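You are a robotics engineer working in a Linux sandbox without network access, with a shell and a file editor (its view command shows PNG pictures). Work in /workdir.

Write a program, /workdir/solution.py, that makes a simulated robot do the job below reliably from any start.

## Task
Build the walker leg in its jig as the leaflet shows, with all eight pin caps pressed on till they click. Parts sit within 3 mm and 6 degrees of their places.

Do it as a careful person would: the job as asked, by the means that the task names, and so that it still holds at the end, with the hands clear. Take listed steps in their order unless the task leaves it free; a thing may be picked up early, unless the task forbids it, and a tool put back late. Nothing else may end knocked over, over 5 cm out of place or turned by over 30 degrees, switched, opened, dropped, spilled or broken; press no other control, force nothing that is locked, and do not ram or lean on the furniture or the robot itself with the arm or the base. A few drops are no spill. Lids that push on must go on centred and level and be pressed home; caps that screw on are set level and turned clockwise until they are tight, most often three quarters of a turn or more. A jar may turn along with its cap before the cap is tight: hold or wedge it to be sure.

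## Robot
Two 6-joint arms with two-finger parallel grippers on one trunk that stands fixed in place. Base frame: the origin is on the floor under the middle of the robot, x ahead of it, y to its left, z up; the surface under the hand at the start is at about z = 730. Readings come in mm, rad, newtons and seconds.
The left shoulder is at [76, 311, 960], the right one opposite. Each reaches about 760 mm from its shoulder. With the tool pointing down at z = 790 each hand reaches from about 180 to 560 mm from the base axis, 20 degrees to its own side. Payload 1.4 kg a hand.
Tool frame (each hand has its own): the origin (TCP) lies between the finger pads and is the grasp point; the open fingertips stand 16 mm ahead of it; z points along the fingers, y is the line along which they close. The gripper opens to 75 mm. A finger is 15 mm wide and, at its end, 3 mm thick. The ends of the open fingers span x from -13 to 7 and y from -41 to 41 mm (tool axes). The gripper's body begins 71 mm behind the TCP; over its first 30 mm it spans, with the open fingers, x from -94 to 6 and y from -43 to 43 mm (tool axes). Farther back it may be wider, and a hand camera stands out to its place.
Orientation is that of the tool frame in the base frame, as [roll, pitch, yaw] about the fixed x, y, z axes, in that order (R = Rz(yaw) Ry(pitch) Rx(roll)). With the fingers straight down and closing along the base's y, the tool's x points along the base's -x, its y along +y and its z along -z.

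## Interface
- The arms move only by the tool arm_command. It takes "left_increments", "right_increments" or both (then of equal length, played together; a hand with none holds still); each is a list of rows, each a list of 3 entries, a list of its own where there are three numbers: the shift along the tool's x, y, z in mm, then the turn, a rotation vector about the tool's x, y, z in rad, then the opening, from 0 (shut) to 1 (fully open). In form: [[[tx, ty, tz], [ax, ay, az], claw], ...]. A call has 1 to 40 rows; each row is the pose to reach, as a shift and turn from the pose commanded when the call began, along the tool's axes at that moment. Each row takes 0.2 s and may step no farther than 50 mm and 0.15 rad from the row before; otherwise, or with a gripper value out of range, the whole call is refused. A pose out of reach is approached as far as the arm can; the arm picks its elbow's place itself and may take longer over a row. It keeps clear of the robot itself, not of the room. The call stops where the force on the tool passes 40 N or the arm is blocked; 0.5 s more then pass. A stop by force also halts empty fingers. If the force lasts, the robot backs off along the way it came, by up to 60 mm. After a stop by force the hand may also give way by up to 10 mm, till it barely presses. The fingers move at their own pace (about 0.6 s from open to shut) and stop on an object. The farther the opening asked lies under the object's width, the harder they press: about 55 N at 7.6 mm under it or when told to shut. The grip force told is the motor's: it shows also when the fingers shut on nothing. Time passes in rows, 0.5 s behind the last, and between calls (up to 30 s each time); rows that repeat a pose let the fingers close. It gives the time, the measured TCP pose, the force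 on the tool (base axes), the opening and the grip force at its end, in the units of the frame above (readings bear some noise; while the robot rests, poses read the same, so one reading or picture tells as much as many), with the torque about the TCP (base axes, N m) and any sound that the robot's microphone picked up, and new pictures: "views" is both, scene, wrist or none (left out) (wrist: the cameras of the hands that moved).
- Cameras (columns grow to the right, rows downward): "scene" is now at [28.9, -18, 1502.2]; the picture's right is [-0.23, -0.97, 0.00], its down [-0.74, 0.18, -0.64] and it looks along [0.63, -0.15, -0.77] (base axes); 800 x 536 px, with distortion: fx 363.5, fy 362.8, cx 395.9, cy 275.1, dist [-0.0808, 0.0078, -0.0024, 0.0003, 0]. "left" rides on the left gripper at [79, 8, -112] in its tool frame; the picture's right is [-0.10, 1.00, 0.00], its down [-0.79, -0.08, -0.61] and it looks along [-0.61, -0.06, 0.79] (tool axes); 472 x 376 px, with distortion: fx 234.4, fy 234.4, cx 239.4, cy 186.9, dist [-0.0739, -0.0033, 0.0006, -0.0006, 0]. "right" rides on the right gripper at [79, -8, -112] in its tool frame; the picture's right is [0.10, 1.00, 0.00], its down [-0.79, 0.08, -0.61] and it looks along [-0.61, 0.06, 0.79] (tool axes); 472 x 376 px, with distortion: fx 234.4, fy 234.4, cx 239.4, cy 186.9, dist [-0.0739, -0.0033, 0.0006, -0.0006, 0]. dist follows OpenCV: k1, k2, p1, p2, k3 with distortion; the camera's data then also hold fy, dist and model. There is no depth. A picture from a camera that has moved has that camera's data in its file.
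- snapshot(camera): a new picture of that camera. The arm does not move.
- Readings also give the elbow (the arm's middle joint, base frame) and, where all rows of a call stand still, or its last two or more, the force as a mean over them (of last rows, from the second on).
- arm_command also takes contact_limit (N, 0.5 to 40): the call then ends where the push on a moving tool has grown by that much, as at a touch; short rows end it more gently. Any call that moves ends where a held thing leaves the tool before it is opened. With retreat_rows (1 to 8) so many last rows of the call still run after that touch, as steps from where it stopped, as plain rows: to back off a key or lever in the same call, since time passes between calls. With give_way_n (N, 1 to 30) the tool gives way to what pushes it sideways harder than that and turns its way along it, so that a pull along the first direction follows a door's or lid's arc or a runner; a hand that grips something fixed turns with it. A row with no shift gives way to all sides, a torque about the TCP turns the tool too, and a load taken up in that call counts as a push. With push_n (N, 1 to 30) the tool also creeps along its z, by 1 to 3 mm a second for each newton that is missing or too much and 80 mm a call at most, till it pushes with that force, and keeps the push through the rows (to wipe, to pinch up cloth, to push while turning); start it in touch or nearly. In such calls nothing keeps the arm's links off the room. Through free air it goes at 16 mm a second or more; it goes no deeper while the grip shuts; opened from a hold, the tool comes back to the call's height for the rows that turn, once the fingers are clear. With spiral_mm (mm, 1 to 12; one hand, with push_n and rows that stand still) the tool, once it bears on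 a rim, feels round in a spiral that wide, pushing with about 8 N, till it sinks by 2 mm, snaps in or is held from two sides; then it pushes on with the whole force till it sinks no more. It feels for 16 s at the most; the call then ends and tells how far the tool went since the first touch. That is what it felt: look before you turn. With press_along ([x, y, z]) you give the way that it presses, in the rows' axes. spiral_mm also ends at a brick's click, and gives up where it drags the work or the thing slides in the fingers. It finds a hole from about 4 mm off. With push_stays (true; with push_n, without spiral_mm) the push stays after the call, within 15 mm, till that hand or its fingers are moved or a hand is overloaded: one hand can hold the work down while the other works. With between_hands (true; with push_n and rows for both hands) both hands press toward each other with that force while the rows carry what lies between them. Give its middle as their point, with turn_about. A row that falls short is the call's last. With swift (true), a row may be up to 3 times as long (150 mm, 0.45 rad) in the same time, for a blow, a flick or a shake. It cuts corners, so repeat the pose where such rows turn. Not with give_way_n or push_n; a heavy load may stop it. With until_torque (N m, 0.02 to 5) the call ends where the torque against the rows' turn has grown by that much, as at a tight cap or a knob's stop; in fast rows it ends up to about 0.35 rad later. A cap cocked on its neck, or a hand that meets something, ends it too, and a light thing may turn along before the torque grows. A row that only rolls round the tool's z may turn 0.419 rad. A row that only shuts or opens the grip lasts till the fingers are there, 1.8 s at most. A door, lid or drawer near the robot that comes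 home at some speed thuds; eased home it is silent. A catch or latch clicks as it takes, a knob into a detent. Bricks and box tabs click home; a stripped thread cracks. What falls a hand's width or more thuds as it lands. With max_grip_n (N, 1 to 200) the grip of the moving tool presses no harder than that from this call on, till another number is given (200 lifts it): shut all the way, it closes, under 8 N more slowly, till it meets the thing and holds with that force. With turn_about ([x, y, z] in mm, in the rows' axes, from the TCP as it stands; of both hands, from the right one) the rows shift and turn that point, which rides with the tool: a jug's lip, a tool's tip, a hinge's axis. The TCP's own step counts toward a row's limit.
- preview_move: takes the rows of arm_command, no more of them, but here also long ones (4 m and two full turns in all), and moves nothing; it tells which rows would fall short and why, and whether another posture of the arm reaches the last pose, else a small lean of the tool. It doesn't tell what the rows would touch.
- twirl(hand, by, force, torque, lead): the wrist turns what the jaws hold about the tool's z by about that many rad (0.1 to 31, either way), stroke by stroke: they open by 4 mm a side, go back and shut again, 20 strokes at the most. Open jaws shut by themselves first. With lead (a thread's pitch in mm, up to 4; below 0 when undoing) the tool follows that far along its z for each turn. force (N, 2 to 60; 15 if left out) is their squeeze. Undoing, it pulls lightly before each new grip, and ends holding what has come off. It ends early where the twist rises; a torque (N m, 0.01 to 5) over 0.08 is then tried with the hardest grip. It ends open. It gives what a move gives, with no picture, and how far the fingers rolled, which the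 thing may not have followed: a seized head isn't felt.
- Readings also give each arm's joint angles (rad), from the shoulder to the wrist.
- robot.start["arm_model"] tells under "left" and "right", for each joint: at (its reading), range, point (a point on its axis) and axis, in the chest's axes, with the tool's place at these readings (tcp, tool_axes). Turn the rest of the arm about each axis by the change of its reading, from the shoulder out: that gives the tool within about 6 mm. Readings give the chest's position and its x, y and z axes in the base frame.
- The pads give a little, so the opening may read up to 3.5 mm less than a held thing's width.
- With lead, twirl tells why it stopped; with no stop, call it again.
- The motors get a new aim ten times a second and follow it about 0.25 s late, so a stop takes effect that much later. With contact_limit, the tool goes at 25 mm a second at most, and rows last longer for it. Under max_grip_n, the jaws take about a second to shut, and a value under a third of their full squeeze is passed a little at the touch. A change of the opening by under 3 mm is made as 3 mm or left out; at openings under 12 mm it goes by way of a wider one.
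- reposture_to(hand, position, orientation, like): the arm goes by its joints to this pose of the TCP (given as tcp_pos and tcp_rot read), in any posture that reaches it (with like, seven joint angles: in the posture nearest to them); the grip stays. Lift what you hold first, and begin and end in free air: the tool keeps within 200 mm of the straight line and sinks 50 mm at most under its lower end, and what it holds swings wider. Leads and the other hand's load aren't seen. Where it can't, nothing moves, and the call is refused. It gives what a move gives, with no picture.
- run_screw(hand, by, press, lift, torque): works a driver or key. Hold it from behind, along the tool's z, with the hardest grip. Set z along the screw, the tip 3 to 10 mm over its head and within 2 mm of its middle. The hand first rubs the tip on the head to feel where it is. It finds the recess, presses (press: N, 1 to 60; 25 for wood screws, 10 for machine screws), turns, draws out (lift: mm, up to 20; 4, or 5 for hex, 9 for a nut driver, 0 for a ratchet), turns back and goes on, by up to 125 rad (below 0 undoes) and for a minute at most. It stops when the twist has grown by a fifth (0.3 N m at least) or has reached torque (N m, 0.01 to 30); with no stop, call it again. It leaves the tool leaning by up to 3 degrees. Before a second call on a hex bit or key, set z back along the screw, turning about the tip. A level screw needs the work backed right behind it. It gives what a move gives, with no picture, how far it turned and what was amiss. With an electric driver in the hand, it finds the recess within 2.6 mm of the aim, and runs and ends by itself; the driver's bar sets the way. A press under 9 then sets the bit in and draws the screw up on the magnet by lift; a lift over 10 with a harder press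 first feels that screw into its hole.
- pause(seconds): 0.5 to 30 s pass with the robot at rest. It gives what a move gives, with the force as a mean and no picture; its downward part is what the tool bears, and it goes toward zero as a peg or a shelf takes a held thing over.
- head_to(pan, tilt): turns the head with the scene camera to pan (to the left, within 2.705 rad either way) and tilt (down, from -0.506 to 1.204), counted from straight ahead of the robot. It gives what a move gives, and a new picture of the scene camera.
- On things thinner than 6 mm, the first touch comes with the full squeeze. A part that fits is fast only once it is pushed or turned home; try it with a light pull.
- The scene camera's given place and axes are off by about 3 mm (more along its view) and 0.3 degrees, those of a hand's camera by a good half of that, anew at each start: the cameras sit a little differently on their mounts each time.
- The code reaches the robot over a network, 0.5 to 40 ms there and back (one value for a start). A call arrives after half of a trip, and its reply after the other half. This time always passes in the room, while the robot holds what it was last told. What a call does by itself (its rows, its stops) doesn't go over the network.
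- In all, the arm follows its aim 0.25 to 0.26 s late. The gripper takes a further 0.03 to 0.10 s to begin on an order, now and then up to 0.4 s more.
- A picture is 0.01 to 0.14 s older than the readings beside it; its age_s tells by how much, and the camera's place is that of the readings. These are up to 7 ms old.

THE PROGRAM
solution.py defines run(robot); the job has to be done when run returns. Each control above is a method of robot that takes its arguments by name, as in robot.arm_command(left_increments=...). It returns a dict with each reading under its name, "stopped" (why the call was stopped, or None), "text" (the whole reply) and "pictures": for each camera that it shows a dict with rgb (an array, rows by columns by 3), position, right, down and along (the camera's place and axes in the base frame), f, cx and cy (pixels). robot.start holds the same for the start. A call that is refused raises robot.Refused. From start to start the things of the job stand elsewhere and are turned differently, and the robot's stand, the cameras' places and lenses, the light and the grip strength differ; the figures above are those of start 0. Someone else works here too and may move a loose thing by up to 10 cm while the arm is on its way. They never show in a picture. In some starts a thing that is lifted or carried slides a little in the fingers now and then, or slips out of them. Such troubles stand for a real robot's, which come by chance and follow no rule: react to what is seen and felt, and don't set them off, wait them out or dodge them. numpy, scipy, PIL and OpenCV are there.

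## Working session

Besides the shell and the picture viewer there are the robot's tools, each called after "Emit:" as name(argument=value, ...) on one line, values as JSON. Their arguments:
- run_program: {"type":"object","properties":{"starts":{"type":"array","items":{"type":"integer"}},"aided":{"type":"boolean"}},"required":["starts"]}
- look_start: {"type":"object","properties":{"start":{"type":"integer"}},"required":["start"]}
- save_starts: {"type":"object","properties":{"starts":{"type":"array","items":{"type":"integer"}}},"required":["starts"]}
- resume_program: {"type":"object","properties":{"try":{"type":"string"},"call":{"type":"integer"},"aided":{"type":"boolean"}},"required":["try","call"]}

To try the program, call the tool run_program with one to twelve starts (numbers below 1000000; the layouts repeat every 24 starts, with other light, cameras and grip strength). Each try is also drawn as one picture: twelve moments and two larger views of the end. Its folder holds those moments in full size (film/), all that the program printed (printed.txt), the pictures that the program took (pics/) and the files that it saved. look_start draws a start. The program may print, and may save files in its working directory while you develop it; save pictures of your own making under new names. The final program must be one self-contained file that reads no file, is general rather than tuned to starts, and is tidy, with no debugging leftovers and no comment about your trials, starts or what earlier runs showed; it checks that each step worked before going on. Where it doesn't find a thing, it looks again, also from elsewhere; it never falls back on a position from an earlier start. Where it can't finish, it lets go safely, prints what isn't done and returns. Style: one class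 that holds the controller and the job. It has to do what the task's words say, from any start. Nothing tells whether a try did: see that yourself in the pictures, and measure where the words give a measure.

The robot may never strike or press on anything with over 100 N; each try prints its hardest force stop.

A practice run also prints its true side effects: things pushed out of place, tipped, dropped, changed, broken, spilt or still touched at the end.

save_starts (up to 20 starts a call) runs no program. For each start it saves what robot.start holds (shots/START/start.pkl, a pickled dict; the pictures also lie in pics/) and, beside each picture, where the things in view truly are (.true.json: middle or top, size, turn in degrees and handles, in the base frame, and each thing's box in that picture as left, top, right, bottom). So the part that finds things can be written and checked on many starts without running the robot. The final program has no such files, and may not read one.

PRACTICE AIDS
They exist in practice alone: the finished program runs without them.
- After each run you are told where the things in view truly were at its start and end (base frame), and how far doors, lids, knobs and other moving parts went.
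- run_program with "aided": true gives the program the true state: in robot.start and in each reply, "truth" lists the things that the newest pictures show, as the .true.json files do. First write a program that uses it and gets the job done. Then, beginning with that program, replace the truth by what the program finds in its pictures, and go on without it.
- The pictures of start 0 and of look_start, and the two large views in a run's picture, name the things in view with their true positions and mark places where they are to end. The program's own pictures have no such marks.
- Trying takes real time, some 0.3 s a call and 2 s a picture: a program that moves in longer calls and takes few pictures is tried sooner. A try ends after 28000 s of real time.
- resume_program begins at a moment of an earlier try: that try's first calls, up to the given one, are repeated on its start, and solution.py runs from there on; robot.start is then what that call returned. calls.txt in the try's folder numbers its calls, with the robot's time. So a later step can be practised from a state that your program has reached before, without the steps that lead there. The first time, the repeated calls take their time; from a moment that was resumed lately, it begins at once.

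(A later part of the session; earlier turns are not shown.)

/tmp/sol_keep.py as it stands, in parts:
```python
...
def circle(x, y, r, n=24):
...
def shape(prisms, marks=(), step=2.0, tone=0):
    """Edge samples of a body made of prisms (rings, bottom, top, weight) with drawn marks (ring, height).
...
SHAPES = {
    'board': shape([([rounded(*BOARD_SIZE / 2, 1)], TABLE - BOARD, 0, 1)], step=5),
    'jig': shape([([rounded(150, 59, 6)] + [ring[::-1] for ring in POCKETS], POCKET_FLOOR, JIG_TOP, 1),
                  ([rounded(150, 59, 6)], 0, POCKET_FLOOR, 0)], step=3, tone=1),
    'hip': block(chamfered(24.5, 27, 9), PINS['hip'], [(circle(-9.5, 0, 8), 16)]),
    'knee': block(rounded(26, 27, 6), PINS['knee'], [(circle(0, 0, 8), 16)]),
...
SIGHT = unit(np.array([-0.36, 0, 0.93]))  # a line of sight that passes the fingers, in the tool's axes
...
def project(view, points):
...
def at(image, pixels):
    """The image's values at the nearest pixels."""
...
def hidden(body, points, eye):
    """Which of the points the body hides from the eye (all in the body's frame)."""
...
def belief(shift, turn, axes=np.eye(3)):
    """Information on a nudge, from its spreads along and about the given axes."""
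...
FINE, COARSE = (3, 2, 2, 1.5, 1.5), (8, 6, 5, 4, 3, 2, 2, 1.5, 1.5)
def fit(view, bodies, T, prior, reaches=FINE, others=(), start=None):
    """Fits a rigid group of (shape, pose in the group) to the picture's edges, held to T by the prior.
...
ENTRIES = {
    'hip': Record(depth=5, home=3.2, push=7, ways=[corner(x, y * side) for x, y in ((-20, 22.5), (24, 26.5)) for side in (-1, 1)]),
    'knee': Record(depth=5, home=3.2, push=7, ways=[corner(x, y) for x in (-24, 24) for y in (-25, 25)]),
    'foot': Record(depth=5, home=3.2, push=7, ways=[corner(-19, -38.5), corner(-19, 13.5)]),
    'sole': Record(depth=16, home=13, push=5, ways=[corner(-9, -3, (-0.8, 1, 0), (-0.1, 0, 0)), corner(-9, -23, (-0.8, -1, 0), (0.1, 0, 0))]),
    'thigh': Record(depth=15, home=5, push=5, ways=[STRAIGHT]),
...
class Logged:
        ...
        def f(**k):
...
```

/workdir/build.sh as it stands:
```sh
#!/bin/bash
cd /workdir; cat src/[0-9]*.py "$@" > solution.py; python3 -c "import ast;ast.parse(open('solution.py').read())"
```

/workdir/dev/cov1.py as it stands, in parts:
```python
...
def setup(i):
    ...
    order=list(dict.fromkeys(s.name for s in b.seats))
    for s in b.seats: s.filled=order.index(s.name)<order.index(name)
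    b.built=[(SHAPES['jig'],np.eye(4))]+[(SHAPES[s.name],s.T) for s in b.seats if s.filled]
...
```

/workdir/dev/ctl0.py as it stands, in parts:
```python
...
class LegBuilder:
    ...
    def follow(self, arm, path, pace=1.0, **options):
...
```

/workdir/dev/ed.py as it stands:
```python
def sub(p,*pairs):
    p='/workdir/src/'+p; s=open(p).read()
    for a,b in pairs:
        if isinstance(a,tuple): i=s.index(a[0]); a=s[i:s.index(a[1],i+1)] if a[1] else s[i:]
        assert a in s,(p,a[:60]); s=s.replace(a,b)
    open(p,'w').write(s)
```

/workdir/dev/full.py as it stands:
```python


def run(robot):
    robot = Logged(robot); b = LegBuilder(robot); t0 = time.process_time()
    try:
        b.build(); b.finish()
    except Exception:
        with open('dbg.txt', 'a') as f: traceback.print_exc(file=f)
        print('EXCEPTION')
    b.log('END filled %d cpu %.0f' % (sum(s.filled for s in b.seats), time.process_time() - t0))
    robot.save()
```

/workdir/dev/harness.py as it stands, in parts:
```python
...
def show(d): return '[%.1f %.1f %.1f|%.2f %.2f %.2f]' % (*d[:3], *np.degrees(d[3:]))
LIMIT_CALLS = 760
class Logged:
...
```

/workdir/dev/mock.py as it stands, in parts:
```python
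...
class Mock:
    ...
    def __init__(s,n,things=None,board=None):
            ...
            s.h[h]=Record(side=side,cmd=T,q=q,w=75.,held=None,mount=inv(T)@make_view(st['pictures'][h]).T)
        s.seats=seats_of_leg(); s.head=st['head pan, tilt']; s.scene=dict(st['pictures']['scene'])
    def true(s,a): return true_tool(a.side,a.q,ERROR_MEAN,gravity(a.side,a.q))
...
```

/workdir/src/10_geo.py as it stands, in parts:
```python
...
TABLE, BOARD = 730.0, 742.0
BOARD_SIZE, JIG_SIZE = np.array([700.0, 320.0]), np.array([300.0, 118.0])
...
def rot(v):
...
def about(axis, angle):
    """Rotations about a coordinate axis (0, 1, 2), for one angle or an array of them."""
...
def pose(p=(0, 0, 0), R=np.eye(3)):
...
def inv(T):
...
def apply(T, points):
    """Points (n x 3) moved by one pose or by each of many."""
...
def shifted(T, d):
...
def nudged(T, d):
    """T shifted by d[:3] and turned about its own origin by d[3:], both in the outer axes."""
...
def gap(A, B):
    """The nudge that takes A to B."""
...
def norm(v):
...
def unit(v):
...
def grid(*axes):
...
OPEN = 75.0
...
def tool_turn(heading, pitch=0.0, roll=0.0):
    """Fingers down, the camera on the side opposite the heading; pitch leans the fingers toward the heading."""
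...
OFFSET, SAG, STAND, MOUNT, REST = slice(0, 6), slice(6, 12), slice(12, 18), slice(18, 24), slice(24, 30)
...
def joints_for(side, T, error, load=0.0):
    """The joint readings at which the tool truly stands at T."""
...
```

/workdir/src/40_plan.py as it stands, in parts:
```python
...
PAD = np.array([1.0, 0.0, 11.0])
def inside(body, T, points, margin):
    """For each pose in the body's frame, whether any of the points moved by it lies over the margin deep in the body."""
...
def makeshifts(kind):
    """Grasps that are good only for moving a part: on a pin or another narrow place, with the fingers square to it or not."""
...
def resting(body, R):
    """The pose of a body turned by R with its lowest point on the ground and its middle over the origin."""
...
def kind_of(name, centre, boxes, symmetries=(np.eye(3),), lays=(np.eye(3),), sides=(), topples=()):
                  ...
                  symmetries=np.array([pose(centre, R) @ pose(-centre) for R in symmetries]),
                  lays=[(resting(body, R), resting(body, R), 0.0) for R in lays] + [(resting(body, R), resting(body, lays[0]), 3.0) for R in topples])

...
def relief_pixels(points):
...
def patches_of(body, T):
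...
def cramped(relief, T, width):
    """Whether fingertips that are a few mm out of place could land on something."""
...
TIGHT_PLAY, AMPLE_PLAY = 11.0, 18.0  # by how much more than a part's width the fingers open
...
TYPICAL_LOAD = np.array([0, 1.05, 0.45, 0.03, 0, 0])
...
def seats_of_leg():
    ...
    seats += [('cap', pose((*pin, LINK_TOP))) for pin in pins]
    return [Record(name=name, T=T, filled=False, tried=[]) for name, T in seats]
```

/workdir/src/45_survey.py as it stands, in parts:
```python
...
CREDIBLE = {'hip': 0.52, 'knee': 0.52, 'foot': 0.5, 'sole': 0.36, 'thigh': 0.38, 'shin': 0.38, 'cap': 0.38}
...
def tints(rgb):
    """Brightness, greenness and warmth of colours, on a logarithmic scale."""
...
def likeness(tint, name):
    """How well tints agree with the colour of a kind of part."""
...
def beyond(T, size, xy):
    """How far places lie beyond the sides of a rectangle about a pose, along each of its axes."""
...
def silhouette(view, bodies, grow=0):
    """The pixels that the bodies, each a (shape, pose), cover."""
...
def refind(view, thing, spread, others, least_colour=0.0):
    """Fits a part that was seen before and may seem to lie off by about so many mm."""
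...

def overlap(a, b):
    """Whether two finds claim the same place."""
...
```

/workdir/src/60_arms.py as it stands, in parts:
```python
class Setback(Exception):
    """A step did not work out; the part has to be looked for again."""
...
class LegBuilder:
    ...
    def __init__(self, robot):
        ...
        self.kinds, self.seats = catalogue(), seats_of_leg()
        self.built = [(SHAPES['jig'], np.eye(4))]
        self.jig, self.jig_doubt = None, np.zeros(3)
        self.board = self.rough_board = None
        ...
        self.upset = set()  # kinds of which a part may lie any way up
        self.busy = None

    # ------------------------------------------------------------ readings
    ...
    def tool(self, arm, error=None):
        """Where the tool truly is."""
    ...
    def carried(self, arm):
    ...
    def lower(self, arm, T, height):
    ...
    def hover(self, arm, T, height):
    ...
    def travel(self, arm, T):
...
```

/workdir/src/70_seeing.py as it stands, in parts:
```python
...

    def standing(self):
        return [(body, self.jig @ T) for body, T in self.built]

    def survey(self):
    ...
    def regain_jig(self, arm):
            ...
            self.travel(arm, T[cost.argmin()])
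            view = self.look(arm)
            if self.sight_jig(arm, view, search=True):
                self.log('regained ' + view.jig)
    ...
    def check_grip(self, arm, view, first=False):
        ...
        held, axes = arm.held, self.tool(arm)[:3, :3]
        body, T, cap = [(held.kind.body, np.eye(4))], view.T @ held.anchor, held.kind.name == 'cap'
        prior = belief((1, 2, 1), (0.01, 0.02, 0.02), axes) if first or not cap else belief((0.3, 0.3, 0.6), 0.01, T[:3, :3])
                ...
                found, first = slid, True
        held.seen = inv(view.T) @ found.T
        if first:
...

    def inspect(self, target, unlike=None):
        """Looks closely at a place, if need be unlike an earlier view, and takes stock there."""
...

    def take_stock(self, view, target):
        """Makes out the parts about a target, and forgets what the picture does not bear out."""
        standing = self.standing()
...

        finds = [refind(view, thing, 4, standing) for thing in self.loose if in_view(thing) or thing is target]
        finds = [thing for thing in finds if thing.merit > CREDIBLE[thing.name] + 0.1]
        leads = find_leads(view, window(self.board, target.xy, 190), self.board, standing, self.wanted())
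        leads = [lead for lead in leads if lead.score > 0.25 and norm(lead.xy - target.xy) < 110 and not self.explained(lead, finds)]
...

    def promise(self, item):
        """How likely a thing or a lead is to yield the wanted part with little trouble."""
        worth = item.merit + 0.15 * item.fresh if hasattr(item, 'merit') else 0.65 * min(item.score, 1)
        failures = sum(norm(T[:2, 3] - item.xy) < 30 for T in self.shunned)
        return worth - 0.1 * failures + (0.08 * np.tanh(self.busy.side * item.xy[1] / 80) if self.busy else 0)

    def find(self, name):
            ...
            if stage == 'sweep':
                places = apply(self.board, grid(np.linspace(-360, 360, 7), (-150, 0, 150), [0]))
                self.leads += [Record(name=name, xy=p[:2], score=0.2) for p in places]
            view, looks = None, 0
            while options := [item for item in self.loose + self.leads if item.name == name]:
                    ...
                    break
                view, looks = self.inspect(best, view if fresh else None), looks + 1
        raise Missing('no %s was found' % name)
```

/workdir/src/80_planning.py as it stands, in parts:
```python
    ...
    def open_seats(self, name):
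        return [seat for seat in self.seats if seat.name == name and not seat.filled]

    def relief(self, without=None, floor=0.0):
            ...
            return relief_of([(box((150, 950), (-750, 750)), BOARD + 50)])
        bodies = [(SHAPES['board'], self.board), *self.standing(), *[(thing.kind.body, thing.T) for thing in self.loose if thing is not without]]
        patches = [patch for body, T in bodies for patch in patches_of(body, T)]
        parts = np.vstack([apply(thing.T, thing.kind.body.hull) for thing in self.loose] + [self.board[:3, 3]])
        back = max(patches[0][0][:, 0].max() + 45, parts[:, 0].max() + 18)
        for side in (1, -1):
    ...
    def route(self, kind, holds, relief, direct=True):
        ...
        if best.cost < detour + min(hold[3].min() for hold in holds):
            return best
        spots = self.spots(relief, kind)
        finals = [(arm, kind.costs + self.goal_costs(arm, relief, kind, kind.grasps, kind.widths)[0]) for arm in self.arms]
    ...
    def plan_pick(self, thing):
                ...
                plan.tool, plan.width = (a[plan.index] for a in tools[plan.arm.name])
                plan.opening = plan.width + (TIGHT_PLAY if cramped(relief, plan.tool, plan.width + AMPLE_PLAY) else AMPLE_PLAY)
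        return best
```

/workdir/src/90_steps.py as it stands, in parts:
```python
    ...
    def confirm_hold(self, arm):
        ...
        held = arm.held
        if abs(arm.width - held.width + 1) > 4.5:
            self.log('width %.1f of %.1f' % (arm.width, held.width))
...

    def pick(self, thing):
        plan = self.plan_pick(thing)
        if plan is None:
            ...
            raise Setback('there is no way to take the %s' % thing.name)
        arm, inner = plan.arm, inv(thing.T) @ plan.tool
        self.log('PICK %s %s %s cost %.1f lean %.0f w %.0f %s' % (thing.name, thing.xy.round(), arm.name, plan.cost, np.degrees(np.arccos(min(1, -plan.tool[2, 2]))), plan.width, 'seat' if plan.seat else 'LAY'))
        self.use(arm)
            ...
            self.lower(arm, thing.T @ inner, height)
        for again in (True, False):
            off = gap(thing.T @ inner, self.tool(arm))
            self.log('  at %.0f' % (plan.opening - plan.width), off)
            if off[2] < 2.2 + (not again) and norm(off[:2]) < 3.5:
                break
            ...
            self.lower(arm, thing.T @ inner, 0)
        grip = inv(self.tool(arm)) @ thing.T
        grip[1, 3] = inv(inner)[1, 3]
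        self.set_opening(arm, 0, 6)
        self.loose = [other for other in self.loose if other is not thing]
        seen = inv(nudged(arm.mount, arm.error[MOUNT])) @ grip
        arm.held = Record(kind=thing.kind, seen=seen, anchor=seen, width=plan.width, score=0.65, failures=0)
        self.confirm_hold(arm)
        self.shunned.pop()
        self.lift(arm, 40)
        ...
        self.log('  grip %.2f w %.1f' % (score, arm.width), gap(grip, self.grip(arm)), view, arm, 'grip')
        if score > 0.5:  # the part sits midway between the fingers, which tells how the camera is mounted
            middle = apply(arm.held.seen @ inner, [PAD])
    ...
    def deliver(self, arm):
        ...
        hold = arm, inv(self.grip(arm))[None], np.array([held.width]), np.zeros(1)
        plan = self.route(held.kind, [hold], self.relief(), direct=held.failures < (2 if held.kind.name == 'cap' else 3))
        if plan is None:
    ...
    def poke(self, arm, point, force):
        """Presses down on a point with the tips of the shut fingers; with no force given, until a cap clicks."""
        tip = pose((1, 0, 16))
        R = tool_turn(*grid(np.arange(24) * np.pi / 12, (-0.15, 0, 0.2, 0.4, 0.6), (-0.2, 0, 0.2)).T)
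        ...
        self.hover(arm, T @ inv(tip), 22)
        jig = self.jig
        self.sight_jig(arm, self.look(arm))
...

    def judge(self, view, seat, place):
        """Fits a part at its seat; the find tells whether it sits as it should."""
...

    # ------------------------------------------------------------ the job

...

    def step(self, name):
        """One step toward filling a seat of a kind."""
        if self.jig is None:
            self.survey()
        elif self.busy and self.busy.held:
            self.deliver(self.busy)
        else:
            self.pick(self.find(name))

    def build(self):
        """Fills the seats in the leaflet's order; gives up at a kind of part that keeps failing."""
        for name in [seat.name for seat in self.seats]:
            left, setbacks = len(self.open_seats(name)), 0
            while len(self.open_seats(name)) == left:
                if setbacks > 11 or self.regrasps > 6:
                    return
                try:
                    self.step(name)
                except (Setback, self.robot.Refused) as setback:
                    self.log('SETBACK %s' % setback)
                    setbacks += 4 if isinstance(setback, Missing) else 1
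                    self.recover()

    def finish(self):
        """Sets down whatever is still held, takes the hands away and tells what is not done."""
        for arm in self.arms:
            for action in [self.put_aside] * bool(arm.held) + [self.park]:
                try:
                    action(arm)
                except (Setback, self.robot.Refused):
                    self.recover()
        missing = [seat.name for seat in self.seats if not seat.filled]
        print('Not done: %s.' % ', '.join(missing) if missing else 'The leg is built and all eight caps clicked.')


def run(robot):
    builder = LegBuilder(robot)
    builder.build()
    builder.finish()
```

```bash
cd /workdir && cat > /tmp/e.py <<'EOF'
exec(open('/workdir/dev/ed.py').read())
sub('40_plan.py',
("return [Record(name=name, T=T, filled=False, tried=[]) for name, T in seats]","return [Record(name=name, T=T, place=None, tried=[]) for name, T in seats]"))
sub('45_survey.py',
("""def overlap(a, b):""",'''CAP_ATTITUDES = [np.eye(3)] + [about(2, yaw) @ about(1, np.pi / 2) for yaw in np.arange(12) * np.pi / 12]


def reversed_cap(view, T):
    """How much a dark middle in the end that the camera faces, or the lack of one, speaks for a cap being the other way round."""
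    facing = T[:3, 2] @ unit(view.T[:3, 3] - T[:3, 3])
    rings = [np.c_[circle(0, 0, r), np.full(24, 12.0 * (facing > 0))] for r in (1.5, 4.8)]
    middle, rim = (tints(at(view.rgb, project(view, apply(T, ring))))[:, 0].mean() for ring in rings)
    return (rim - middle - 0.08 - 0.1 * abs(T[2, 2])) * np.sign(facing) * (abs(facing) > 0.45)


def overlap(a, b):'''))
sub('60_arms.py',
("""        self.built = [(SHAPES['jig'], np.eye(4))]
""",""),
("""        self.busy = None
""","""        self.busy, self.unheard = None, 0  # the arm at work; caps that sit on their pins but gave no click
"""))
sub('70_seeing.py',
("""    def standing(self):
        return [(body, self.jig @ T) for body, T in self.built]
""",'''    @property
    def built(self):
        """The jig and the parts in it, each a (shape, pose in the jig's frame)."""
        return [(SHAPES['jig'], np.eye(4))] + [(SHAPES[seat.name], seat.place) for seat in self.seats if seat.place is not None]

    def standing(self):
        return [(body, self.jig @ T) for body, T in self.built]

    def screens(self, thing):
        """What may hide a loose part."""
        return self.standing() + [(SHAPES['board'], self.board)] * int(thing.T[2, 3] < BOARD - 2.5)
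'''),
(("        body, T, cap = [(held","        held.seen = inv(view.T)"),'''        body, T, cap = [(held.kind.body, np.eye(4))], view.T @ held.anchor, held.kind.name == 'cap' and held.firm
        prior = belief((1, 2, 1), (0.01, 0.02, 0.02), axes) if first or not cap else belief((0.3, 0.3, 0.6), 0.01, T[:3, :3])
        found = fit(view, body, T, prior, (5, 4) * first + FINE, self.standing(), self.carried(arm))
        if found.score < 0.85 * held.score:
            turns, spread = (np.outer((-0.15, 0.15), Y), (0.02, 0.2, 0.02)) if held.firm else (0.3 * np.vstack([np.eye(3), -np.eye(3)]), 0.2)
            prior = belief((0.4, 0.4, 4), 0.01, T[:3, :3]) if cap else belief((5, 2, 4), spread, axes)
            pad = self.tool(arm) @ pose(PAD)
            starts = [shifted(T, d * Z) for d in (0, -4, 3)]
            if not cap:
                starts += [pad @ pose(R=rot(turn)) @ inv(pad) @ T for turn in turns] + [shifted(T, d * axes[:, 0]) for d in (-5, 5)]
            slid = max((fit(view, body, T, prior, COARSE[2 * cap:], self.standing(), start) for start in starts), key=lambda f: f.score)
            self.log('  slid? %.2f -> %.2f' % (found.score, slid.score), gap(self.grip(arm), inv(self.tool(arm)) @ slid.T))
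            if slid.score > found.score + 0.1:
                found, first = slid, True
'''),
(("    def inspect(","    def take_stock("),'''    def look_at(self, xy, far, unlike=()):
        """A picture of a place on the table from close by, unlike earlier views; None if no hand gets there."""
        options = []
        for arm in self.arms:
            T, cost = self.vantages(arm, np.r_[xy, BOARD + 5], far)
            cost += 0.4 * np.abs(joints_for(arm.side, T, arm.error, TYPICAL_LOAD) - arm.q).max(1) * (arm is self.busy)
            cost += 1.5 * (arm is not self.busy) - arm.side * np.clip(xy[1] / 60, -2, 2)
            for view in unlike:
                cost += 4 * np.exp(-norm(T[:, :3, :3] @ SIGHT - unit(np.r_[xy, BOARD] - view.T[:3, 3])) ** 2 / 0.25)
            options.append((cost.min(), arm, T[cost.argmin()]))
        cost, arm, T = min(options, key=lambda option: option[0])
        if cost == np.inf:
            return None
        self.use(arm)
        arm.claw = 1.0
        self.travel(arm, T)
        view = self.look(arm)
        self.sight_jig(arm, view)
        return view

    def inspect(self, target, unlike, thorough):
        """Looks closely at a thing or a lead and takes stock there."""
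        self.leads = [lead for lead in self.leads if lead is not target]
        view = self.look_at(target.xy, 205, unlike)
        if view is None:
            self.loose = [thing for thing in self.loose if thing is not target]
        else:
            self.take_stock(view, target, thorough)
        return view

    def examine(self, cap):
        """Settles from several sides how a cap lies that may have fallen over, for one view can deceive."""
        kind, views, fits = cap.kind, [], []
        level = apply(cap.T, kind.body.hull)[:, 2].min()
        for _ in range(3):
            view = self.look_at(cap.xy, 175, views)
            if view is None:
                return
            guesses = [Record(kind=kind, name='cap', T=shifted(resting(kind.body, R), (*cap.xy, level))) for R in CAP_ATTITUDES]
            views.append(view)
            fits.append([refind(view, guess, 4, self.screens(guess), 1.0) for guess in guesses])
            self.log('', None, view, None, 'cap')
        merits = np.array([[found.merit for found in row] for row in fits])
        k = (merits.mean(0) + 0.03 * (np.arange(len(CAP_ATTITUDES)) == 0)).argmax()
        cap.T = fits[merits[:, k].argmax()][k].T
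        self.log('examine %d up %s lying %s holes %s' % (k, merits[:, 0].round(2), merits[:, 1 + merits.mean(0)[1:].argmax()].round(2), np.round([reversed_cap(view, row[k].T) for view, row in zip(views, fits)], 2)))
        if sum(reversed_cap(view, row[k].T) * row[k].merit for view, row in zip(views, fits)) > 0:
            cap.T = cap.T @ pose(12 * Z, about(0, np.pi))
        if cap.T[2, 2] < 0.9:
            self.upset.add('cap')

'''),
('''    def take_stock(self, view, target):
        """Makes out the parts about a target, and forgets what the picture does not bear out."""''','''    def take_stock(self, view, target, thorough):
        """Makes out the parts about a target, if thorough also on the jig, and forgets what the picture does not bear out."""'''),
("refind(view, thing, 4, standing) for thing","refind(view, thing, 4, self.screens(thing)) for thing"),
("190), self.board, standing, self.wanted())","190), self.board, standing[thorough:], self.wanted())"),
("""    def promise(self, item):""","""    def failures_at(self, xy):
        return sum(norm(T[:2, 3] - xy) < 40 for T in self.shunned)

    def promise(self, item):"""),
("""        failures = sum(norm(T[:2, 3] - item.xy) < 30 for T in self.shunned)
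        return worth - 0.1 * failures +""","""        return worth - 0.1 * min(self.failures_at(item.xy), 4) +"""),
("self.inspect(best, view if fresh else None), looks + 1","self.inspect(best, [view] if fresh and view else [], stage == 'sweep'), looks + 1"),
("""np.linspace(-360, 360, 7), (-150, 0, 150), [0]))
""","""np.linspace(-360, 360, 7), (-150, 0, 150), [0]))
                places = np.vstack([apply(self.jig, grid((-100, 0, 100), [0], [0])), places])
"""),
)
sub('80_planning.py',
("seat.name == name and not seat.filled]","seat.name == name and seat.place is None]"),
(("        bodies = [(SHAPES['board']","        back = max("),'''        sure = [thing for thing in self.loose if thing.merit > CREDIBLE[thing.name] + 0.1 or thing is without]
        bodies = [(SHAPES['board'], self.board), *self.standing(), *[(thing.kind.body, thing.T) for thing in sure if thing is not without]]
        patches = [patch for body, T in bodies for patch in patches_of(body, T)]
        parts = np.vstack([apply(thing.T, thing.kind.body.hull) for thing in sure] + [self.board[:3, 3]])
'''),
("""        return best
""" + "\0" if False else """                plan.opening = plan.width + (TIGHT_PLAY if cramped(relief, plan.tool, plan.width + AMPLE_PLAY) else AMPLE_PLAY)
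        return best
""",'''                plan.opening = plan.width + (TIGHT_PLAY if cramped(relief, plan.tool, plan.width + AMPLE_PLAY) else AMPLE_PLAY)
        return best

    def plan_touch(self, arms, points, relief):
        """The cost, the arm and the tool's pose about the point of touch with which the shut fingertips best reach all the points."""
        R = tool_turn(*grid(np.arange(24) * np.pi / 12, (-0.15, 0, 0.2, 0.4, 0.6, 0.75), (-0.5, -0.2, 0, 0.2, 0.5)).T)
        tips = np.outer(1.25 - 5.75 * np.clip(5 * R[:, 2, 0], -1, 1), X) + 16 * Z
        hands = pose(R=R) @ pose(-tips)
        costs = np.array([sum(self.grasp_costs(arm, relief, pose(point + 6 * Z)[None], hands, np.zeros(len(R)), 40, 2.0)[0]
                              for point in points) for arm in arms])
        i, j = np.unravel_index(costs.argmin(), costs.shape)
        return Record(cost=costs[i, j], arm=arms[i], hand=hands[j])

    def plan_drag(self, thing, top):
        """The shift after which a part is best taken, with the touch on its top that makes it; or None."""
        kind, relief, options = thing.kind, self.relief(thing), []
        grasps, widths, costs = (a[::7] for a in makeshifts(kind))
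        points = apply(thing.T, kind.body.points[::3])
        ceiling = TABLE if points[:, 2].max() < BOARD + 5 and points[:, 2].min() < TABLE + 4 and np.abs(thing.T[2, :3]).max() > 0.99 else BOARD
        rest = max((rest[:3, :3] for rest in kind.rests + [kind.rests[0] @ S for S in kind.symmetries]), key=lambda R: R[2] @ thing.T[2, :3])
        level = rot(np.cross(thing.T[:3, :3] @ rest[2], Z)) @ thing.T[:3, :3]
        for shift in grid((-70, -35, -14, 0, 14, 24), (-110, -50, -14, 0, 14, 50, 110), [0]):
            T = shifted(resting(kind.body, level), (*(thing.xy + shift[:2]), 0))
            outline = apply(T, kind.body.hull)[:, :2]
            on_board = beyond(self.board, BOARD_SIZE, T[:2, 3]).max() < -8
            beside = beyond(self.board, BOARD_SIZE, outline).max(1).min() > 3 and outline[:, 0].min() > self.board[0, 3] - BOARD_SIZE[1] / 2
            swept = points + np.linspace(0.5, 1, 8)[:, None, None] * shift
            if norm(shift) and (on_board or beside) and at(relief.sharp, relief_pixels(swept)).max() < ceiling + 1:
                places = shifted(T, (BOARD if on_board else TABLE) * Z) @ kind.symmetries
                cost = min((self.grasp_costs(arm, relief, places, grasps, widths, 40, press=3.0)[0] + costs).min() for arm in self.arms)
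                options.append((cost + norm(shift) / 40, shift))
        self.log('drag options %d %s' % (len(options), sorted((round(c, 1), *s[:2]) for c, s in options)[:3]))
        for cost, shift in sorted(options, key=lambda option: option[0]):
            touch = self.plan_touch(self.arms, [top, top + shift], relief)
            if cost + touch.cost < np.inf:
                touch.shift = shift
                return touch
'''))
sub('90_steps.py',
("        if abs(arm.width - held.width + 1) > 4.5:","        if abs(arm.width - held.width + 1) > 4.5 if held.firm else arm.width < 2:"),
(("        plan = self.plan_pick(thing)","        arm, inner ="),'''        """Takes a loose part in the fingers; one that cannot be taken where it lies is dragged elsewhere first."""
        failures = self.failures_at(thing.xy)
        plan = self.plan_pick(thing) if failures % 4 < 3 else None
        if plan is None:
            self.shunned.append(thing.T)
            if failures:
                self.drag(thing)
            raise Setback('there is no way to take the %s' % thing.name)
'''),
("'seat' if plan.seat else 'LAY'))","'seat' if plan.seat else 'LAY' + '*' * plan.makeshift))"),
(("            view = self.look(arm)\n            found = refind(view, thing, spread","        for again in"),'''            self.follow(arm, thing, spread)
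            arm.claw = min(1.0, plan.opening / OPEN)
            self.lower(arm, thing.T @ inner, height)
'''),
("    def pick(self, thing):",'''    def follow(self, arm, thing, spread):
        """Finds a part anew as the hand comes down on it."""
        view = self.look(arm)
        found = refind(view, thing, spread, self.screens(thing), 0.7)
        self.log('  refind %.2f' % found.merit, gap(thing.T, found.T), view, None, 'near')
        if found.merit < CREDIBLE[thing.name] - 0.1:
            self.lift(arm, 30)
            raise Setback('the %s is not where it was' % thing.name)
        thing.T = found.T

    def drag(self, thing):
        """Shifts a part with the shut fingertips pressed on its top."""
        line = apply(thing.T, [thing.kind.centre]) + np.outer(np.arange(0, 40, 0.5), Z)
        top = apply(inv(thing.T), line)
        top = top[hidden(thing.kind.body, top, top[-1] + thing.T[2, :3]).argmin()] + 0.6 * thing.T[2, :3]
        plan = self.plan_drag(thing, apply(thing.T, [top])[0])
        if plan is None:
            return
        arm = plan.arm
        self.log('DRAG %s %s by %s %s' % (thing.name, thing.xy.round(), plan.shift, arm.name))
        self.use(arm)
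        arm.claw = 1.0
        self.hover(arm, shifted(plan.hand, apply(thing.T, [top])[0]), 30)
        for spread, height, claw in ((5, 18, 1.0), (2, 6, 0.0)):
            self.follow(arm, thing, spread)
            arm.claw, start = claw, pose(apply(thing.T, [top])[0])
            self.lower(arm, start @ plan.hand, height)
        tip, pull = inv(plan.hand), unit(plan.shift)
        self.bear(arm, tip, [(start, -1 * Z, 4), (start, -4 * Z, 4)])
        for force in (1, 2.5, 4, 6):
            here = self.tool(arm) @ tip
            left = norm(plan.shift) - gap(start, here)[:3] @ pull
            self.log('  dragging, left %.1f' % left, gap(start, here))
            if left > 3:
                self.bear(arm, tip, [(shifted(start, plan.shift), force * pull - 4 * Z, int(left / 5) + 4)])
        thing.T = shifted(thing.T, gap(start, self.tool(arm) @ tip)[:3] * [1, 1, 0])
        thing.xy = apply(thing.T, [thing.kind.centre])[0, :2]
        self.upset.add(thing.name)
        self.lift(arm, 50)

    def pick(self, thing):'''),
("if off[2] < 2.2 + (not again) and norm(off[:2]) < 3.5:","if off[2] < 2.2 + (not again) + 3 * plan.makeshift and norm(off[:2]) < 3.5:"),
(("        grip = inv(self.tool(arm)) @ thing.T","        self.confirm_hold(arm)\n        self.shunned.pop()"),'''        if plan.makeshift:  # the fingertips stay on the ground while they close, to get as much of the part as they can
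            self.bear(arm, inv(inner), [(thing.T, -2.5 * Z, 4)], inner[:3, 3])
        self.set_opening(arm, 0, 6)
        grip = inv(self.tool(arm) if plan.makeshift else thing.T @ nudged(inner, 0 * off)) @ thing.T
        grip[1, 3] = inv(inner)[1, 3]
        self.loose = [other for other in self.loose if other is not thing]
        seen = inv(nudged(arm.mount, arm.error[MOUNT])) @ grip
        arm.held = Record(kind=thing.kind, seen=seen, anchor=seen, width=plan.width, firm=not plan.makeshift, score=0.65, failures=0)
'''),
("""        self.set_opening(arm, 0, 6)
        grip = inv(self.tool(arm) if plan.makeshift else thing.T @ nudged(inner, 0 * off)) @ thing.T
        grip[1, 3] = inv(inner)[1, 3]
""","""        grip = inv(self.tool(arm)) @ thing.T
        grip[1, 3] = inv(inner)[1, 3]
        self.set_opening(arm, 0, 6)
"""),
("        if score > 0.5:  # the part","        if score > 0.5 and arm.held.firm:  # the part"),
("direct=held.failures < (2 if","direct=held.firm and held.failures < (2 if"),
(("        tip = pose((1, 0, 16))","        jig = self.jig"),'''        touch = self.plan_touch([arm], [point], self.relief())
        if touch.cost == np.inf:
            return
        arm.claw, T, tip = 0.0, pose(point), inv(touch.hand)
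        self.hover(arm, T @ inv(tip), 22)
'''),
(("    def judge(","    # ------------------------------------------------------------ the job"),'''    def judge(self, view, name, place):
        """Fits a part at its seat; the find tells whether it sits as it should."""
        body, home = SHAPES[name], self.jig @ place
        others = [(other, self.jig @ T) for other, T in self.built if T is not place]
        starts = [home, shifted(home, 5 * Z)] + [shifted(home, 10 * Z)] * (ENTRIES[name].depth > 10)
        prior = belief((2, 2, 4), 0.01 if name == 'cap' else 0.05)
        fits = [fit(view, [(body, np.eye(4))], T, prior, (4, 3) + FINE, others) for T in starts]
        found = max(fits, key=lambda f: f.score + 0.04 * (f is fits[0]))
        off, colours = gap(home, found.T), tints(view.rgb[silhouette(view, [(body, found.T)], -1) & view.free])
        self.log('  judge %s %s n%d %s like %.2f' % (name, ' '.join('%.2f' % f.score for f in fits), found.count, view.jig, likeness(colours, name).mean()), off, view, None, 'judge')
        found.there = found.score > CREDIBLE[name] and norm(off[:2]) < 5 and (name != 'cap' or likeness(colours, name).mean() > 0.6)
        found.seated = found.there and norm(off[:3]) < 2.8 and norm(off[3:]) < 0.06
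        return found

    def secure(self, arm, seat, place):
        """Checks a part that was let go in its seat, and presses it home if it needs that."""
        kind, cap, views = self.kinds[seat.name], seat.name == 'cap', []
        for attempt in range(4):
            if cap and 'snap' in self.heard:
                break
            if attempt < 2:
                views.append(self.look(arm))
                self.sight_jig(arm, views[-1])
            else:
                views.append(self.look_at((self.jig @ place)[:2, 3], 215, views) or views[-1])
            found = self.judge(views[-1], seat.name, place)
            if found.seated and attempt >= {'cap': 3, 'sole': 1}.get(seat.name, 0):
                self.unheard += cap
                break
            if attempt % 2 == 0 and (found.there or seat.name == 'sole'):
                top = (2, -13, 16) if seat.name == 'sole' else kind.centre * [1, 1, 2]
                self.poke(self.busy, apply(found.T if found.there else self.jig @ place, [top])[0], None if cap else 6)
        else:
            xy = apply(found.T, [kind.centre])[0, :2]
            self.leads.append(Record(name=seat.name, xy=xy, score=0.9))
            self.upset.add(seat.name)
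            if found.there:
                self.loose.append(Record(kind=kind, name=seat.name, T=found.T, xy=xy, merit=found.score, fresh=False))
            raise Setback('the %s does not sit right' % seat.name)
        seat.place, self.regrasps = place, 0
        self.log('DONE %s' % seat.name)

    def audit(self):
        """Looks whether the blocks, the sole and the links are still in their seats, and opens the seat of one that is not."""
        for seat in self.seats:
            seat.checked = seat.place is None or seat.name == 'cap'
        views = []
        while len(views) < 4 and (doubted := [seat for seat in self.seats if not seat.checked]):
            view = self.look_at(np.mean([(self.jig @ seat.place)[:2, 3] for seat in doubted], 0), 240, views)
            if view is None:
                return
            if view.matched < 0.3:
                self.regain_jig(self.busy)
            views.append(view)
            for seat in doubted:
                found = self.judge(view, seat.name, seat.place)
                seat.checked = found.count > 25 and found.score > 0.33 and norm(gap(self.jig @ seat.place, found.T)[:3]) < 3.5
        for seat in self.seats:
            if not seat.checked:
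                place, seat.place = seat.place, None
                self.log('AUDIT %s' % seat.name)
                self.secure(self.busy, seat, place)

'''),
(("    def step(","def run(robot)"),'''    def step(self, name):
        """One step toward filling a seat of a kind."""
        held = self.busy and self.busy.held
        if self.jig is None:
            self.survey()
        elif held:
            (self.deliver if held.kind.name == name else self.put_aside)(self.busy)
        else:
            thing = self.find(name)
            if name == 'cap' and ('cap' in self.upset or abs(thing.T[2, 3] - BOARD) > 3):
                self.examine(thing)
            self.pick(thing)

    def build(self):
        """Fills the seats in the leaflet's order, with a check before the links, before the caps and at the end."""
        audits, setbacks, most = [4, 8, 16], 0, 0
        while setbacks < 20 and self.regrasps < 9:
            filled = next((i for i, seat in enumerate(self.seats) if seat.place is None), len(self.seats))
            count = len(self.built) - 1
            if count > most:
                most, setbacks = count, 0
            try:
                if audits and filled >= audits[0]:
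                    self.audit()
                    audits.pop(0)
                elif filled < len(self.seats):
                    self.step(self.seats[filled].name)
                else:
                    return
            except (Setback, self.robot.Refused) as setback:
                self.log('SETBACK %s' % setback)
                setbacks += 5 if isinstance(setback, Missing) else 1
                self.recover()

    def finish(self):
        """Sets down whatever is still held, takes the hands away and tells what is not done."""
        for arm in self.arms:
            for action in (self.put_aside, self.put_aside, self.release, self.park, self.park):
                try:
                    if arm.held or action == self.park:
                        action(arm)
                except (Setback, self.robot.Refused):
                    self.recover()
        missing = [seat.name for seat in self.seats if seat.place is None] + ['the click of a cap'] * self.unheard
        print('Not done: %s.' % ', '.join(missing) if missing else 'The leg is built and all eight caps clicked.')


'''))
EOF
python3 /tmp/e.py && sed -i 's/sum(s.filled for s in b.seats)/len(b.built) - 1/' dev/full.py && sed -i 's/for s in b.seats: s.filled=order.index(s.name)<order.index(name)/for s in b.seats: s.place=s.T if order.index(s.name)<order.index(name) else None/; /b.built=\[/d' dev/cover.py dev/cov1.py && grep -n "filled\|self.built" src/*.py | cut -c1-140; cat dev/m.py; tail -22 dev/mock.py | cut -c1-220
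```

```text
src/60_arms.py:29:        self.shunned, self.regrasps = [], 0  # tool poses at which a step failed; parts laid down since a seat was filled
src/70_seeing.py:18:        return [(body, self.jig @ T) for body, T in self.built]
src/70_seeing.py:31:            jig = None if board is None else find_jig(view, board, self.built)
src/70_seeing.py:72:            starts = [slide(view, self.built, self.jig @ pose(R=about(2, a)), 40)[0] for a in np.radians([-6, -3, 0, 3, 
src/70_seeing.py:73:            found = max((fit(view, self.built, T, belief(15, 0.1), (9, 9) + COARSE, others) for T in starts + [self.jig]
src/70_seeing.py:75:            found = fit(view, self.built, self.jig, belief(3, 0.015), (5, 4) + FINE, others)
src/90_steps.py:239:        others = [(other, self.jig @ T) for other, T in self.built if T is not place]
src/90_steps.py:330:            filled = next((i for i, seat in enumerate(self.seats) if seat.place is None), len(self.seats))
src/90_steps.py:331:            count = len(self.built) - 1
src/90_steps.py:335:                if audits and filled >= audits[0]:
src/90_steps.py:338:                elif filled < len(self.seats):
src/90_steps.py:339:                    self.step(self.seats[filled].name)
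import sys,os,time; os.makedirs('/tmp/mock',exist_ok=True); src=open('/workdir/solution.py').read(); os.chdir('/tmp/mock')
exec(compile(src,'/workdir/solution.py','exec')); exec(compile(open('/workdir/dev/mock.py').read(),'/workdir/dev/mock.py','exec')); KINDS=catalogue()
for n in sys.argv[1:]:
    t0=time.time(); m=Mock(int(n)); run(m); print('MOCK',n,'filled',sum(s.filled for s in m.seats),'calls',m.calls,'pics',m.pics,'t %.0f cpu %.0f'%(m.t,time.time()-t0))
                    if hit.any() and c*75<np.ptp(y[hit]):
                        a.w=np.ptp(y[hit])-.5; t.T=shifted(t.T,-tool[:3,1]*(y[hit].max()+y[hit].min())/2); a.held=t; a.grip=inv(tool)@t.T; break
            if a.held is not None:
                t=a.held; P=tool@a.grip; Q=None
                for seat in s.seats:
                    for S in (KINDS[t.name].symmetries if seat.name==t.name else ()):
                        d=gap(s.jig@seat.T@S,P)
                        if norm(d[:2])<12 and d[2]<(SOLE_PROUD if t.name=='sole' else 1) and norm(d[3:])<.2 and c==0 and not seat.filled: Q=s.jig@seat.T@S; a.seat=seat
                if Q is not None: text+='sound: a click'*(t.name=='cap'); a.home=Q; P=shifted(Q,7*Z*(t.name=='sole'))
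                else:
                    pts=apply(P,SHAPES[t.name].hull); on=(abs(apply(inv(s.board),pts)[:,:2])<BOARD_SIZE/2).all(1); P=shifted(P,max(0,(np.where(on,BOARD,TABLE)-pts[:,2]).max())*Z)
                if c*75>a.w+2:
                    if getattr(a,'home',None) is not None and norm(a.home[:3,3]-P[:3,3])<14: t.T=a.home; a.seat.filled=True
                    else:
                        k_=KINDS[t.name]; R=max([r@S for r in k_.rests[:1]+[l[1] for l in k_.lays] for S in k_.symmetries],key=lambda r:r[2,:3]@P[2,:3])
                        u=np.cross(P[:3,:3]@R[2,:3],Z); Rn=rot(u/max(norm(u),1e-9)*np.arcsin(min(1,norm(u))))@P[:3,:3]; m=apply(P,[k_.centre])[0]
                        t.T=shifted(resting(SHAPES[t.name],Rn),[m[0],m[1],BOARD])
                    a.held=a.home=None
                else:
                    t.T=P; T=P@inv(a.grip); a.q=joints_for(a.side,T,ERROR_MEAN,gravity(a.side,a.q))
            if a.held is None: a.w=c*75
        return s.reply(text)
```

```bash
cd /workdir && export OMP_NUM_THREADS=1 OPENBLAS_NUM_THREADS=1; sed -i 's/s.seats=seats_of_leg(); /s.seats=seats_of_leg(); [setattr(x,"filled",False) for x in s.seats]; /' dev/mock.py && ./build.sh dev/harness.py dev/full.py && rm -f /tmp/mock/dbg.txt; (timeout 560 python3 dev/m.py 14 & timeout 560 python3 dev/m.py 22; wait); grep -v "^[0-9]*   \|stock\|cal " /tmp/mock/dbg.txt | grep -v "DONE\|SEAT\|seat $" | cut -c1-170 | head -40
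```

```text
EXCEPTION
MOCK 22 filled 0 calls 16 pics 11 t 56 cpu 13
EXCEPTION
MOCK 14 filled 0 calls 14 pics 11 t 44 cpu 13
3 survey cap[ 482. -266.]1.16 cap[ 474. -222.]1.16 cap[ 346. -498.]1.16 cap[ 388. -362.]1.10 shin[406.  90.]1.00 shin[ 426. -464.]1.00 thigh[ 374. -122.]0.99 thigh[282.  
3 survey cap[ 586. -172.]1.16 cap[ 586. -236.]1.14 cap[ 488. -330.]1.10 cap[ 526. -252.]1.10 cap[ 436. -234.]1.09 cap[ 420. -280.]1.09 cap[ 412. -204.]1.09 shin[272. 220.
Traceback (most recent call last):
  File "/workdir/solution.py", line 1997, in run
  File "/workdir/solution.py", line 1932, in build
  File "/workdir/solution.py", line 1917, in step
  File "/workdir/solution.py", line 1673, in pick
  File "/workdir/solution.py", line 1102, in lower
  File "/workdir/solution.py", line 1083, in play
  File "/workdir/solution.py", line 1968, in f
  File "/workdir/dev/mock.py", line 68, in arm_command
TypeError: inside() missing 1 required positional argument: 'margin'
26 END filled 0 cpu 8 
Traceback (most recent call last):
  File "/workdir/solution.py", line 1997, in run
  File "/workdir/solution.py", line 1932, in build
  File "/workdir/solution.py", line 1917, in step
  File "/workdir/solution.py", line 1673, in pick
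  File "/workdir/solution.py", line 1102, in lower
  File "/workdir/solution.py", line 1083, in play
  File "/workdir/solution.py", line 1968, in f
  File "/workdir/dev/mock.py", line 68, in arm_command
TypeError: inside() missing 1 required positional argument: 'margin'
24 END filled 0 cpu 7 
```

```bash
cd /workdir && export OMP_NUM_THREADS=1 OPENBLAS_NUM_THREADS=1; sed -i 's/inside(/inside_(/g' dev/mock.py && cat >> dev/mock.py <<'EOF'
def inside_(body, points, margin):
    return inside(body, pose(points.reshape(-1,3)), np.zeros((1,3)), margin).reshape(points.shape[:-1])
EOF
rm -f /tmp/mock/dbg.txt; (timeout 560 python3 dev/m.py 14 & timeout 560 python3 dev/m.py 22; wait); grep -v "^[0-9]*   \|stock\|cal \|survey" /tmp/mock/dbg.txt | grep -v "DONE\|SEAT\|seat $" | cut -c1-170 | head -40
```

```text
EXCEPTION
MOCK 14 filled 15 calls 484 pics 276 t 1114 cpu 208
EXCEPTION
MOCK 22 filled 11 calls 493 pics 267 t 1207 cpu 271
50 PICK knee [517.  63.] left cost 13.1 lean 52 w 52 LAY 
60 LAY [388.  -7. 770.] cost 11.0 
70 PICK knee [384. -18.] left cost 15.9 lean 0 w 52 LAY 
79 LAY [252. 173. 770.] cost 15.9 
225 PICK shin [603. -48.] left cost 20.4 lean 46 w 16 LAY* 
236 LAY [480. 199. 756.] cost 10.8 
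327 examine 0 up [0.69 0.69 0.72] lying [0.34 0.39 0.72] holes [-0.18 -0.19 -0.16] 
136 PICK foot [ 500. -112.] right cost 13.9 lean 44 w 40 LAY 
379 examine 0 up [0.73 0.71 0.7 ] lying [0.37 0.67 0.54] holes [-0.13 -0.14 -0.18] 
145 LAY [ 384. -285.  783.] cost 11.9 
463 examine 1 up [0.37 0.32 0.25] lying [0.51 0.45 0.35] holes [ 0.   -0.   -0.08] 
155 PICK foot [ 381. -301.] right cost 15.9 lean 45 w 40 LAY 
470 width 0.0 of 14.0 
473 SETBACK the cap is not in the fingers as it should be 
164 LAY [280. 160. 744.] cost 14.0 
206 width 0.0 of 20.0 
209 SETBACK the sole is not in the fingers as it should be 
531 SETBACK no cap was found 
215 SETBACK the sole is not where it was 
545 examine 1 up [0.33 0.34 0.3 ] lying [0.49 0.5  0.37] holes [-0.  0. -0.] 
552 width 0.0 of 14.0 
555 SETBACK the cap is not in the fingers as it should be 
573 examine 1 up [0.35 0.33 0.26] lying [0.52 0.44 0.35] holes [ 0.   -0.   -0.08] 
580 width 0.0 of 14.0 
583 SETBACK the cap is not in the fingers as it should be 
593 examine 1 up [0.36 0.32 0.25] lying [0.5  0.45 0.36] holes [-0.   -0.   -0.08] 
231 LAY [400. -20. 744.] cost 6.5 
384 examine 0 up [0.75 0.83 0.79] lying [0.41 0.71 0.54] holes [-0.16 -0.15 -0.12] 
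392 width 8.0 of 14.0 
395 SETBACK the cap is not in the fingers as it should be 
405 examine 0 up [0.75 0.77 0.73] lying [0.37 0.36 0.67] holes [-0.19 -0.19 -0.14] 
593 drag options 12 [(np.float64(1.8), np.int64(14), np.int64(50)), (np.float64(1.9), np.int64(24), np.int64(50)), (np.float64(2.8), np.int64(24), np.int64(14))] 
593 DRAG cap [ 234. -371.] by [14 50  0] right 
602 SETBACK there is no way to take the cap 
435 examine 0 up [0.67 0.73 0.7 ] lying [0.4  0.39 0.65] holes [-0.19 -0.18 -0.18] 
620 examine 1 up [0.36 0.33 0.26] lying [0.52 0.43 0.35] holes [ 0.   -0.   -0.08] 
627 width 0.0 of 14.0 
630 SETBACK the cap is not in the fingers as it should be 
469 examine 0 up [0.4  0.4  0.38] lying [0.52 0.33 0.39] holes [-0.19 -0.19 -0.18] 
498 SETBACK the cap does not sit right /workdir/solution.py:1838: RuntimeWarning: Mean of empty slice.
  self.log('  judge %s %s n%d %s like %.2f' % (name, ' '.join('%.2f' % f.score for f in fits), found.count, view.jig, likeness(colours, name).mean()), off, view, None, 'judge')
numpy/_core/_methods.py:144: RuntimeWarning: invalid value encountered in divide
  ret = ret.dtype.type(ret / rcount)
```

```bash
cd /workdir && tail -5 /tmp/mock/dbg.txt | cut -c1-150; grep -B1 -A1 "Error" /tmp/mock/dbg.txt | cut -c1-150 | head; cat > /tmp/e.py <<'EOF'
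exec(open('/workdir/dev/ed.py').read())
sub('40_plan.py',
("lays=[(resting(body, R), resting(body, R), 0.0) for R in lays] + [(resting(body, R), resting(body, lays[0]), 3.0) for R in topples])",
 "lays=[(resting(body, R), resting(body, R), 12.0 * (R[2, 2] < 0.5)) for R in lays]\n                  + [(resting(body, R), resting(body, lays[0]), 2.0 + 3 * np.arccos(R[2, 2])) for R in topples])"))
sub('70_seeing.py',
("refind(view, guess, 4, self.screens(guess), 1.0)","refind(view, guess, 4, self.screens(guess), 0.7)"))
sub('90_steps.py',
("like %.2f' % (name, ' '.join('%.2f' % f.score for f in fits), found.count, view.jig, likeness(colours, name).mean())","like %.2f' % (name, ' '.join('%.2f' % f.score for f in fits), found.count, view.jig, likeness(colours, name).sum() / (len(colours) + 1))"),
("likeness(colours, name).mean() > 0.6)","likeness(colours, name).sum() > 0.6 * len(colours))"))
EOF
python3 /tmp/e.py; sed -i 's/^LIMIT_CALLS = 760/LIMIT_CALLS = 900/' dev/harness.py; ./build.sh dev/harness.py dev/full.py
```

```text
  File "/workdir/solution.py", line 1967, in f
    if len(s.log) > LIMIT_CALLS: raise TimeoutError('calls')
                                 ^^^^^^^^^^^^^^^^^^^^^^^^^^^
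TimeoutError: calls
760 END filled 11 cpu 262 
  File "/workdir/solution.py", line 1967, in f
    if len(s.log) > LIMIT_CALLS: raise TimeoutError('calls')
                                 ^^^^^^^^^^^^^^^^^^^^^^^^^^^
TimeoutError: calls
760 END filled 15 cpu 199 
--
  File "/workdir/solution.py", line 1967, in f
    if len(s.log) > LIMIT_CALLS: raise TimeoutError('calls')
                                 ^^^^^^^^^^^^^^^^^^^^^^^^^^^
TimeoutError: calls
```

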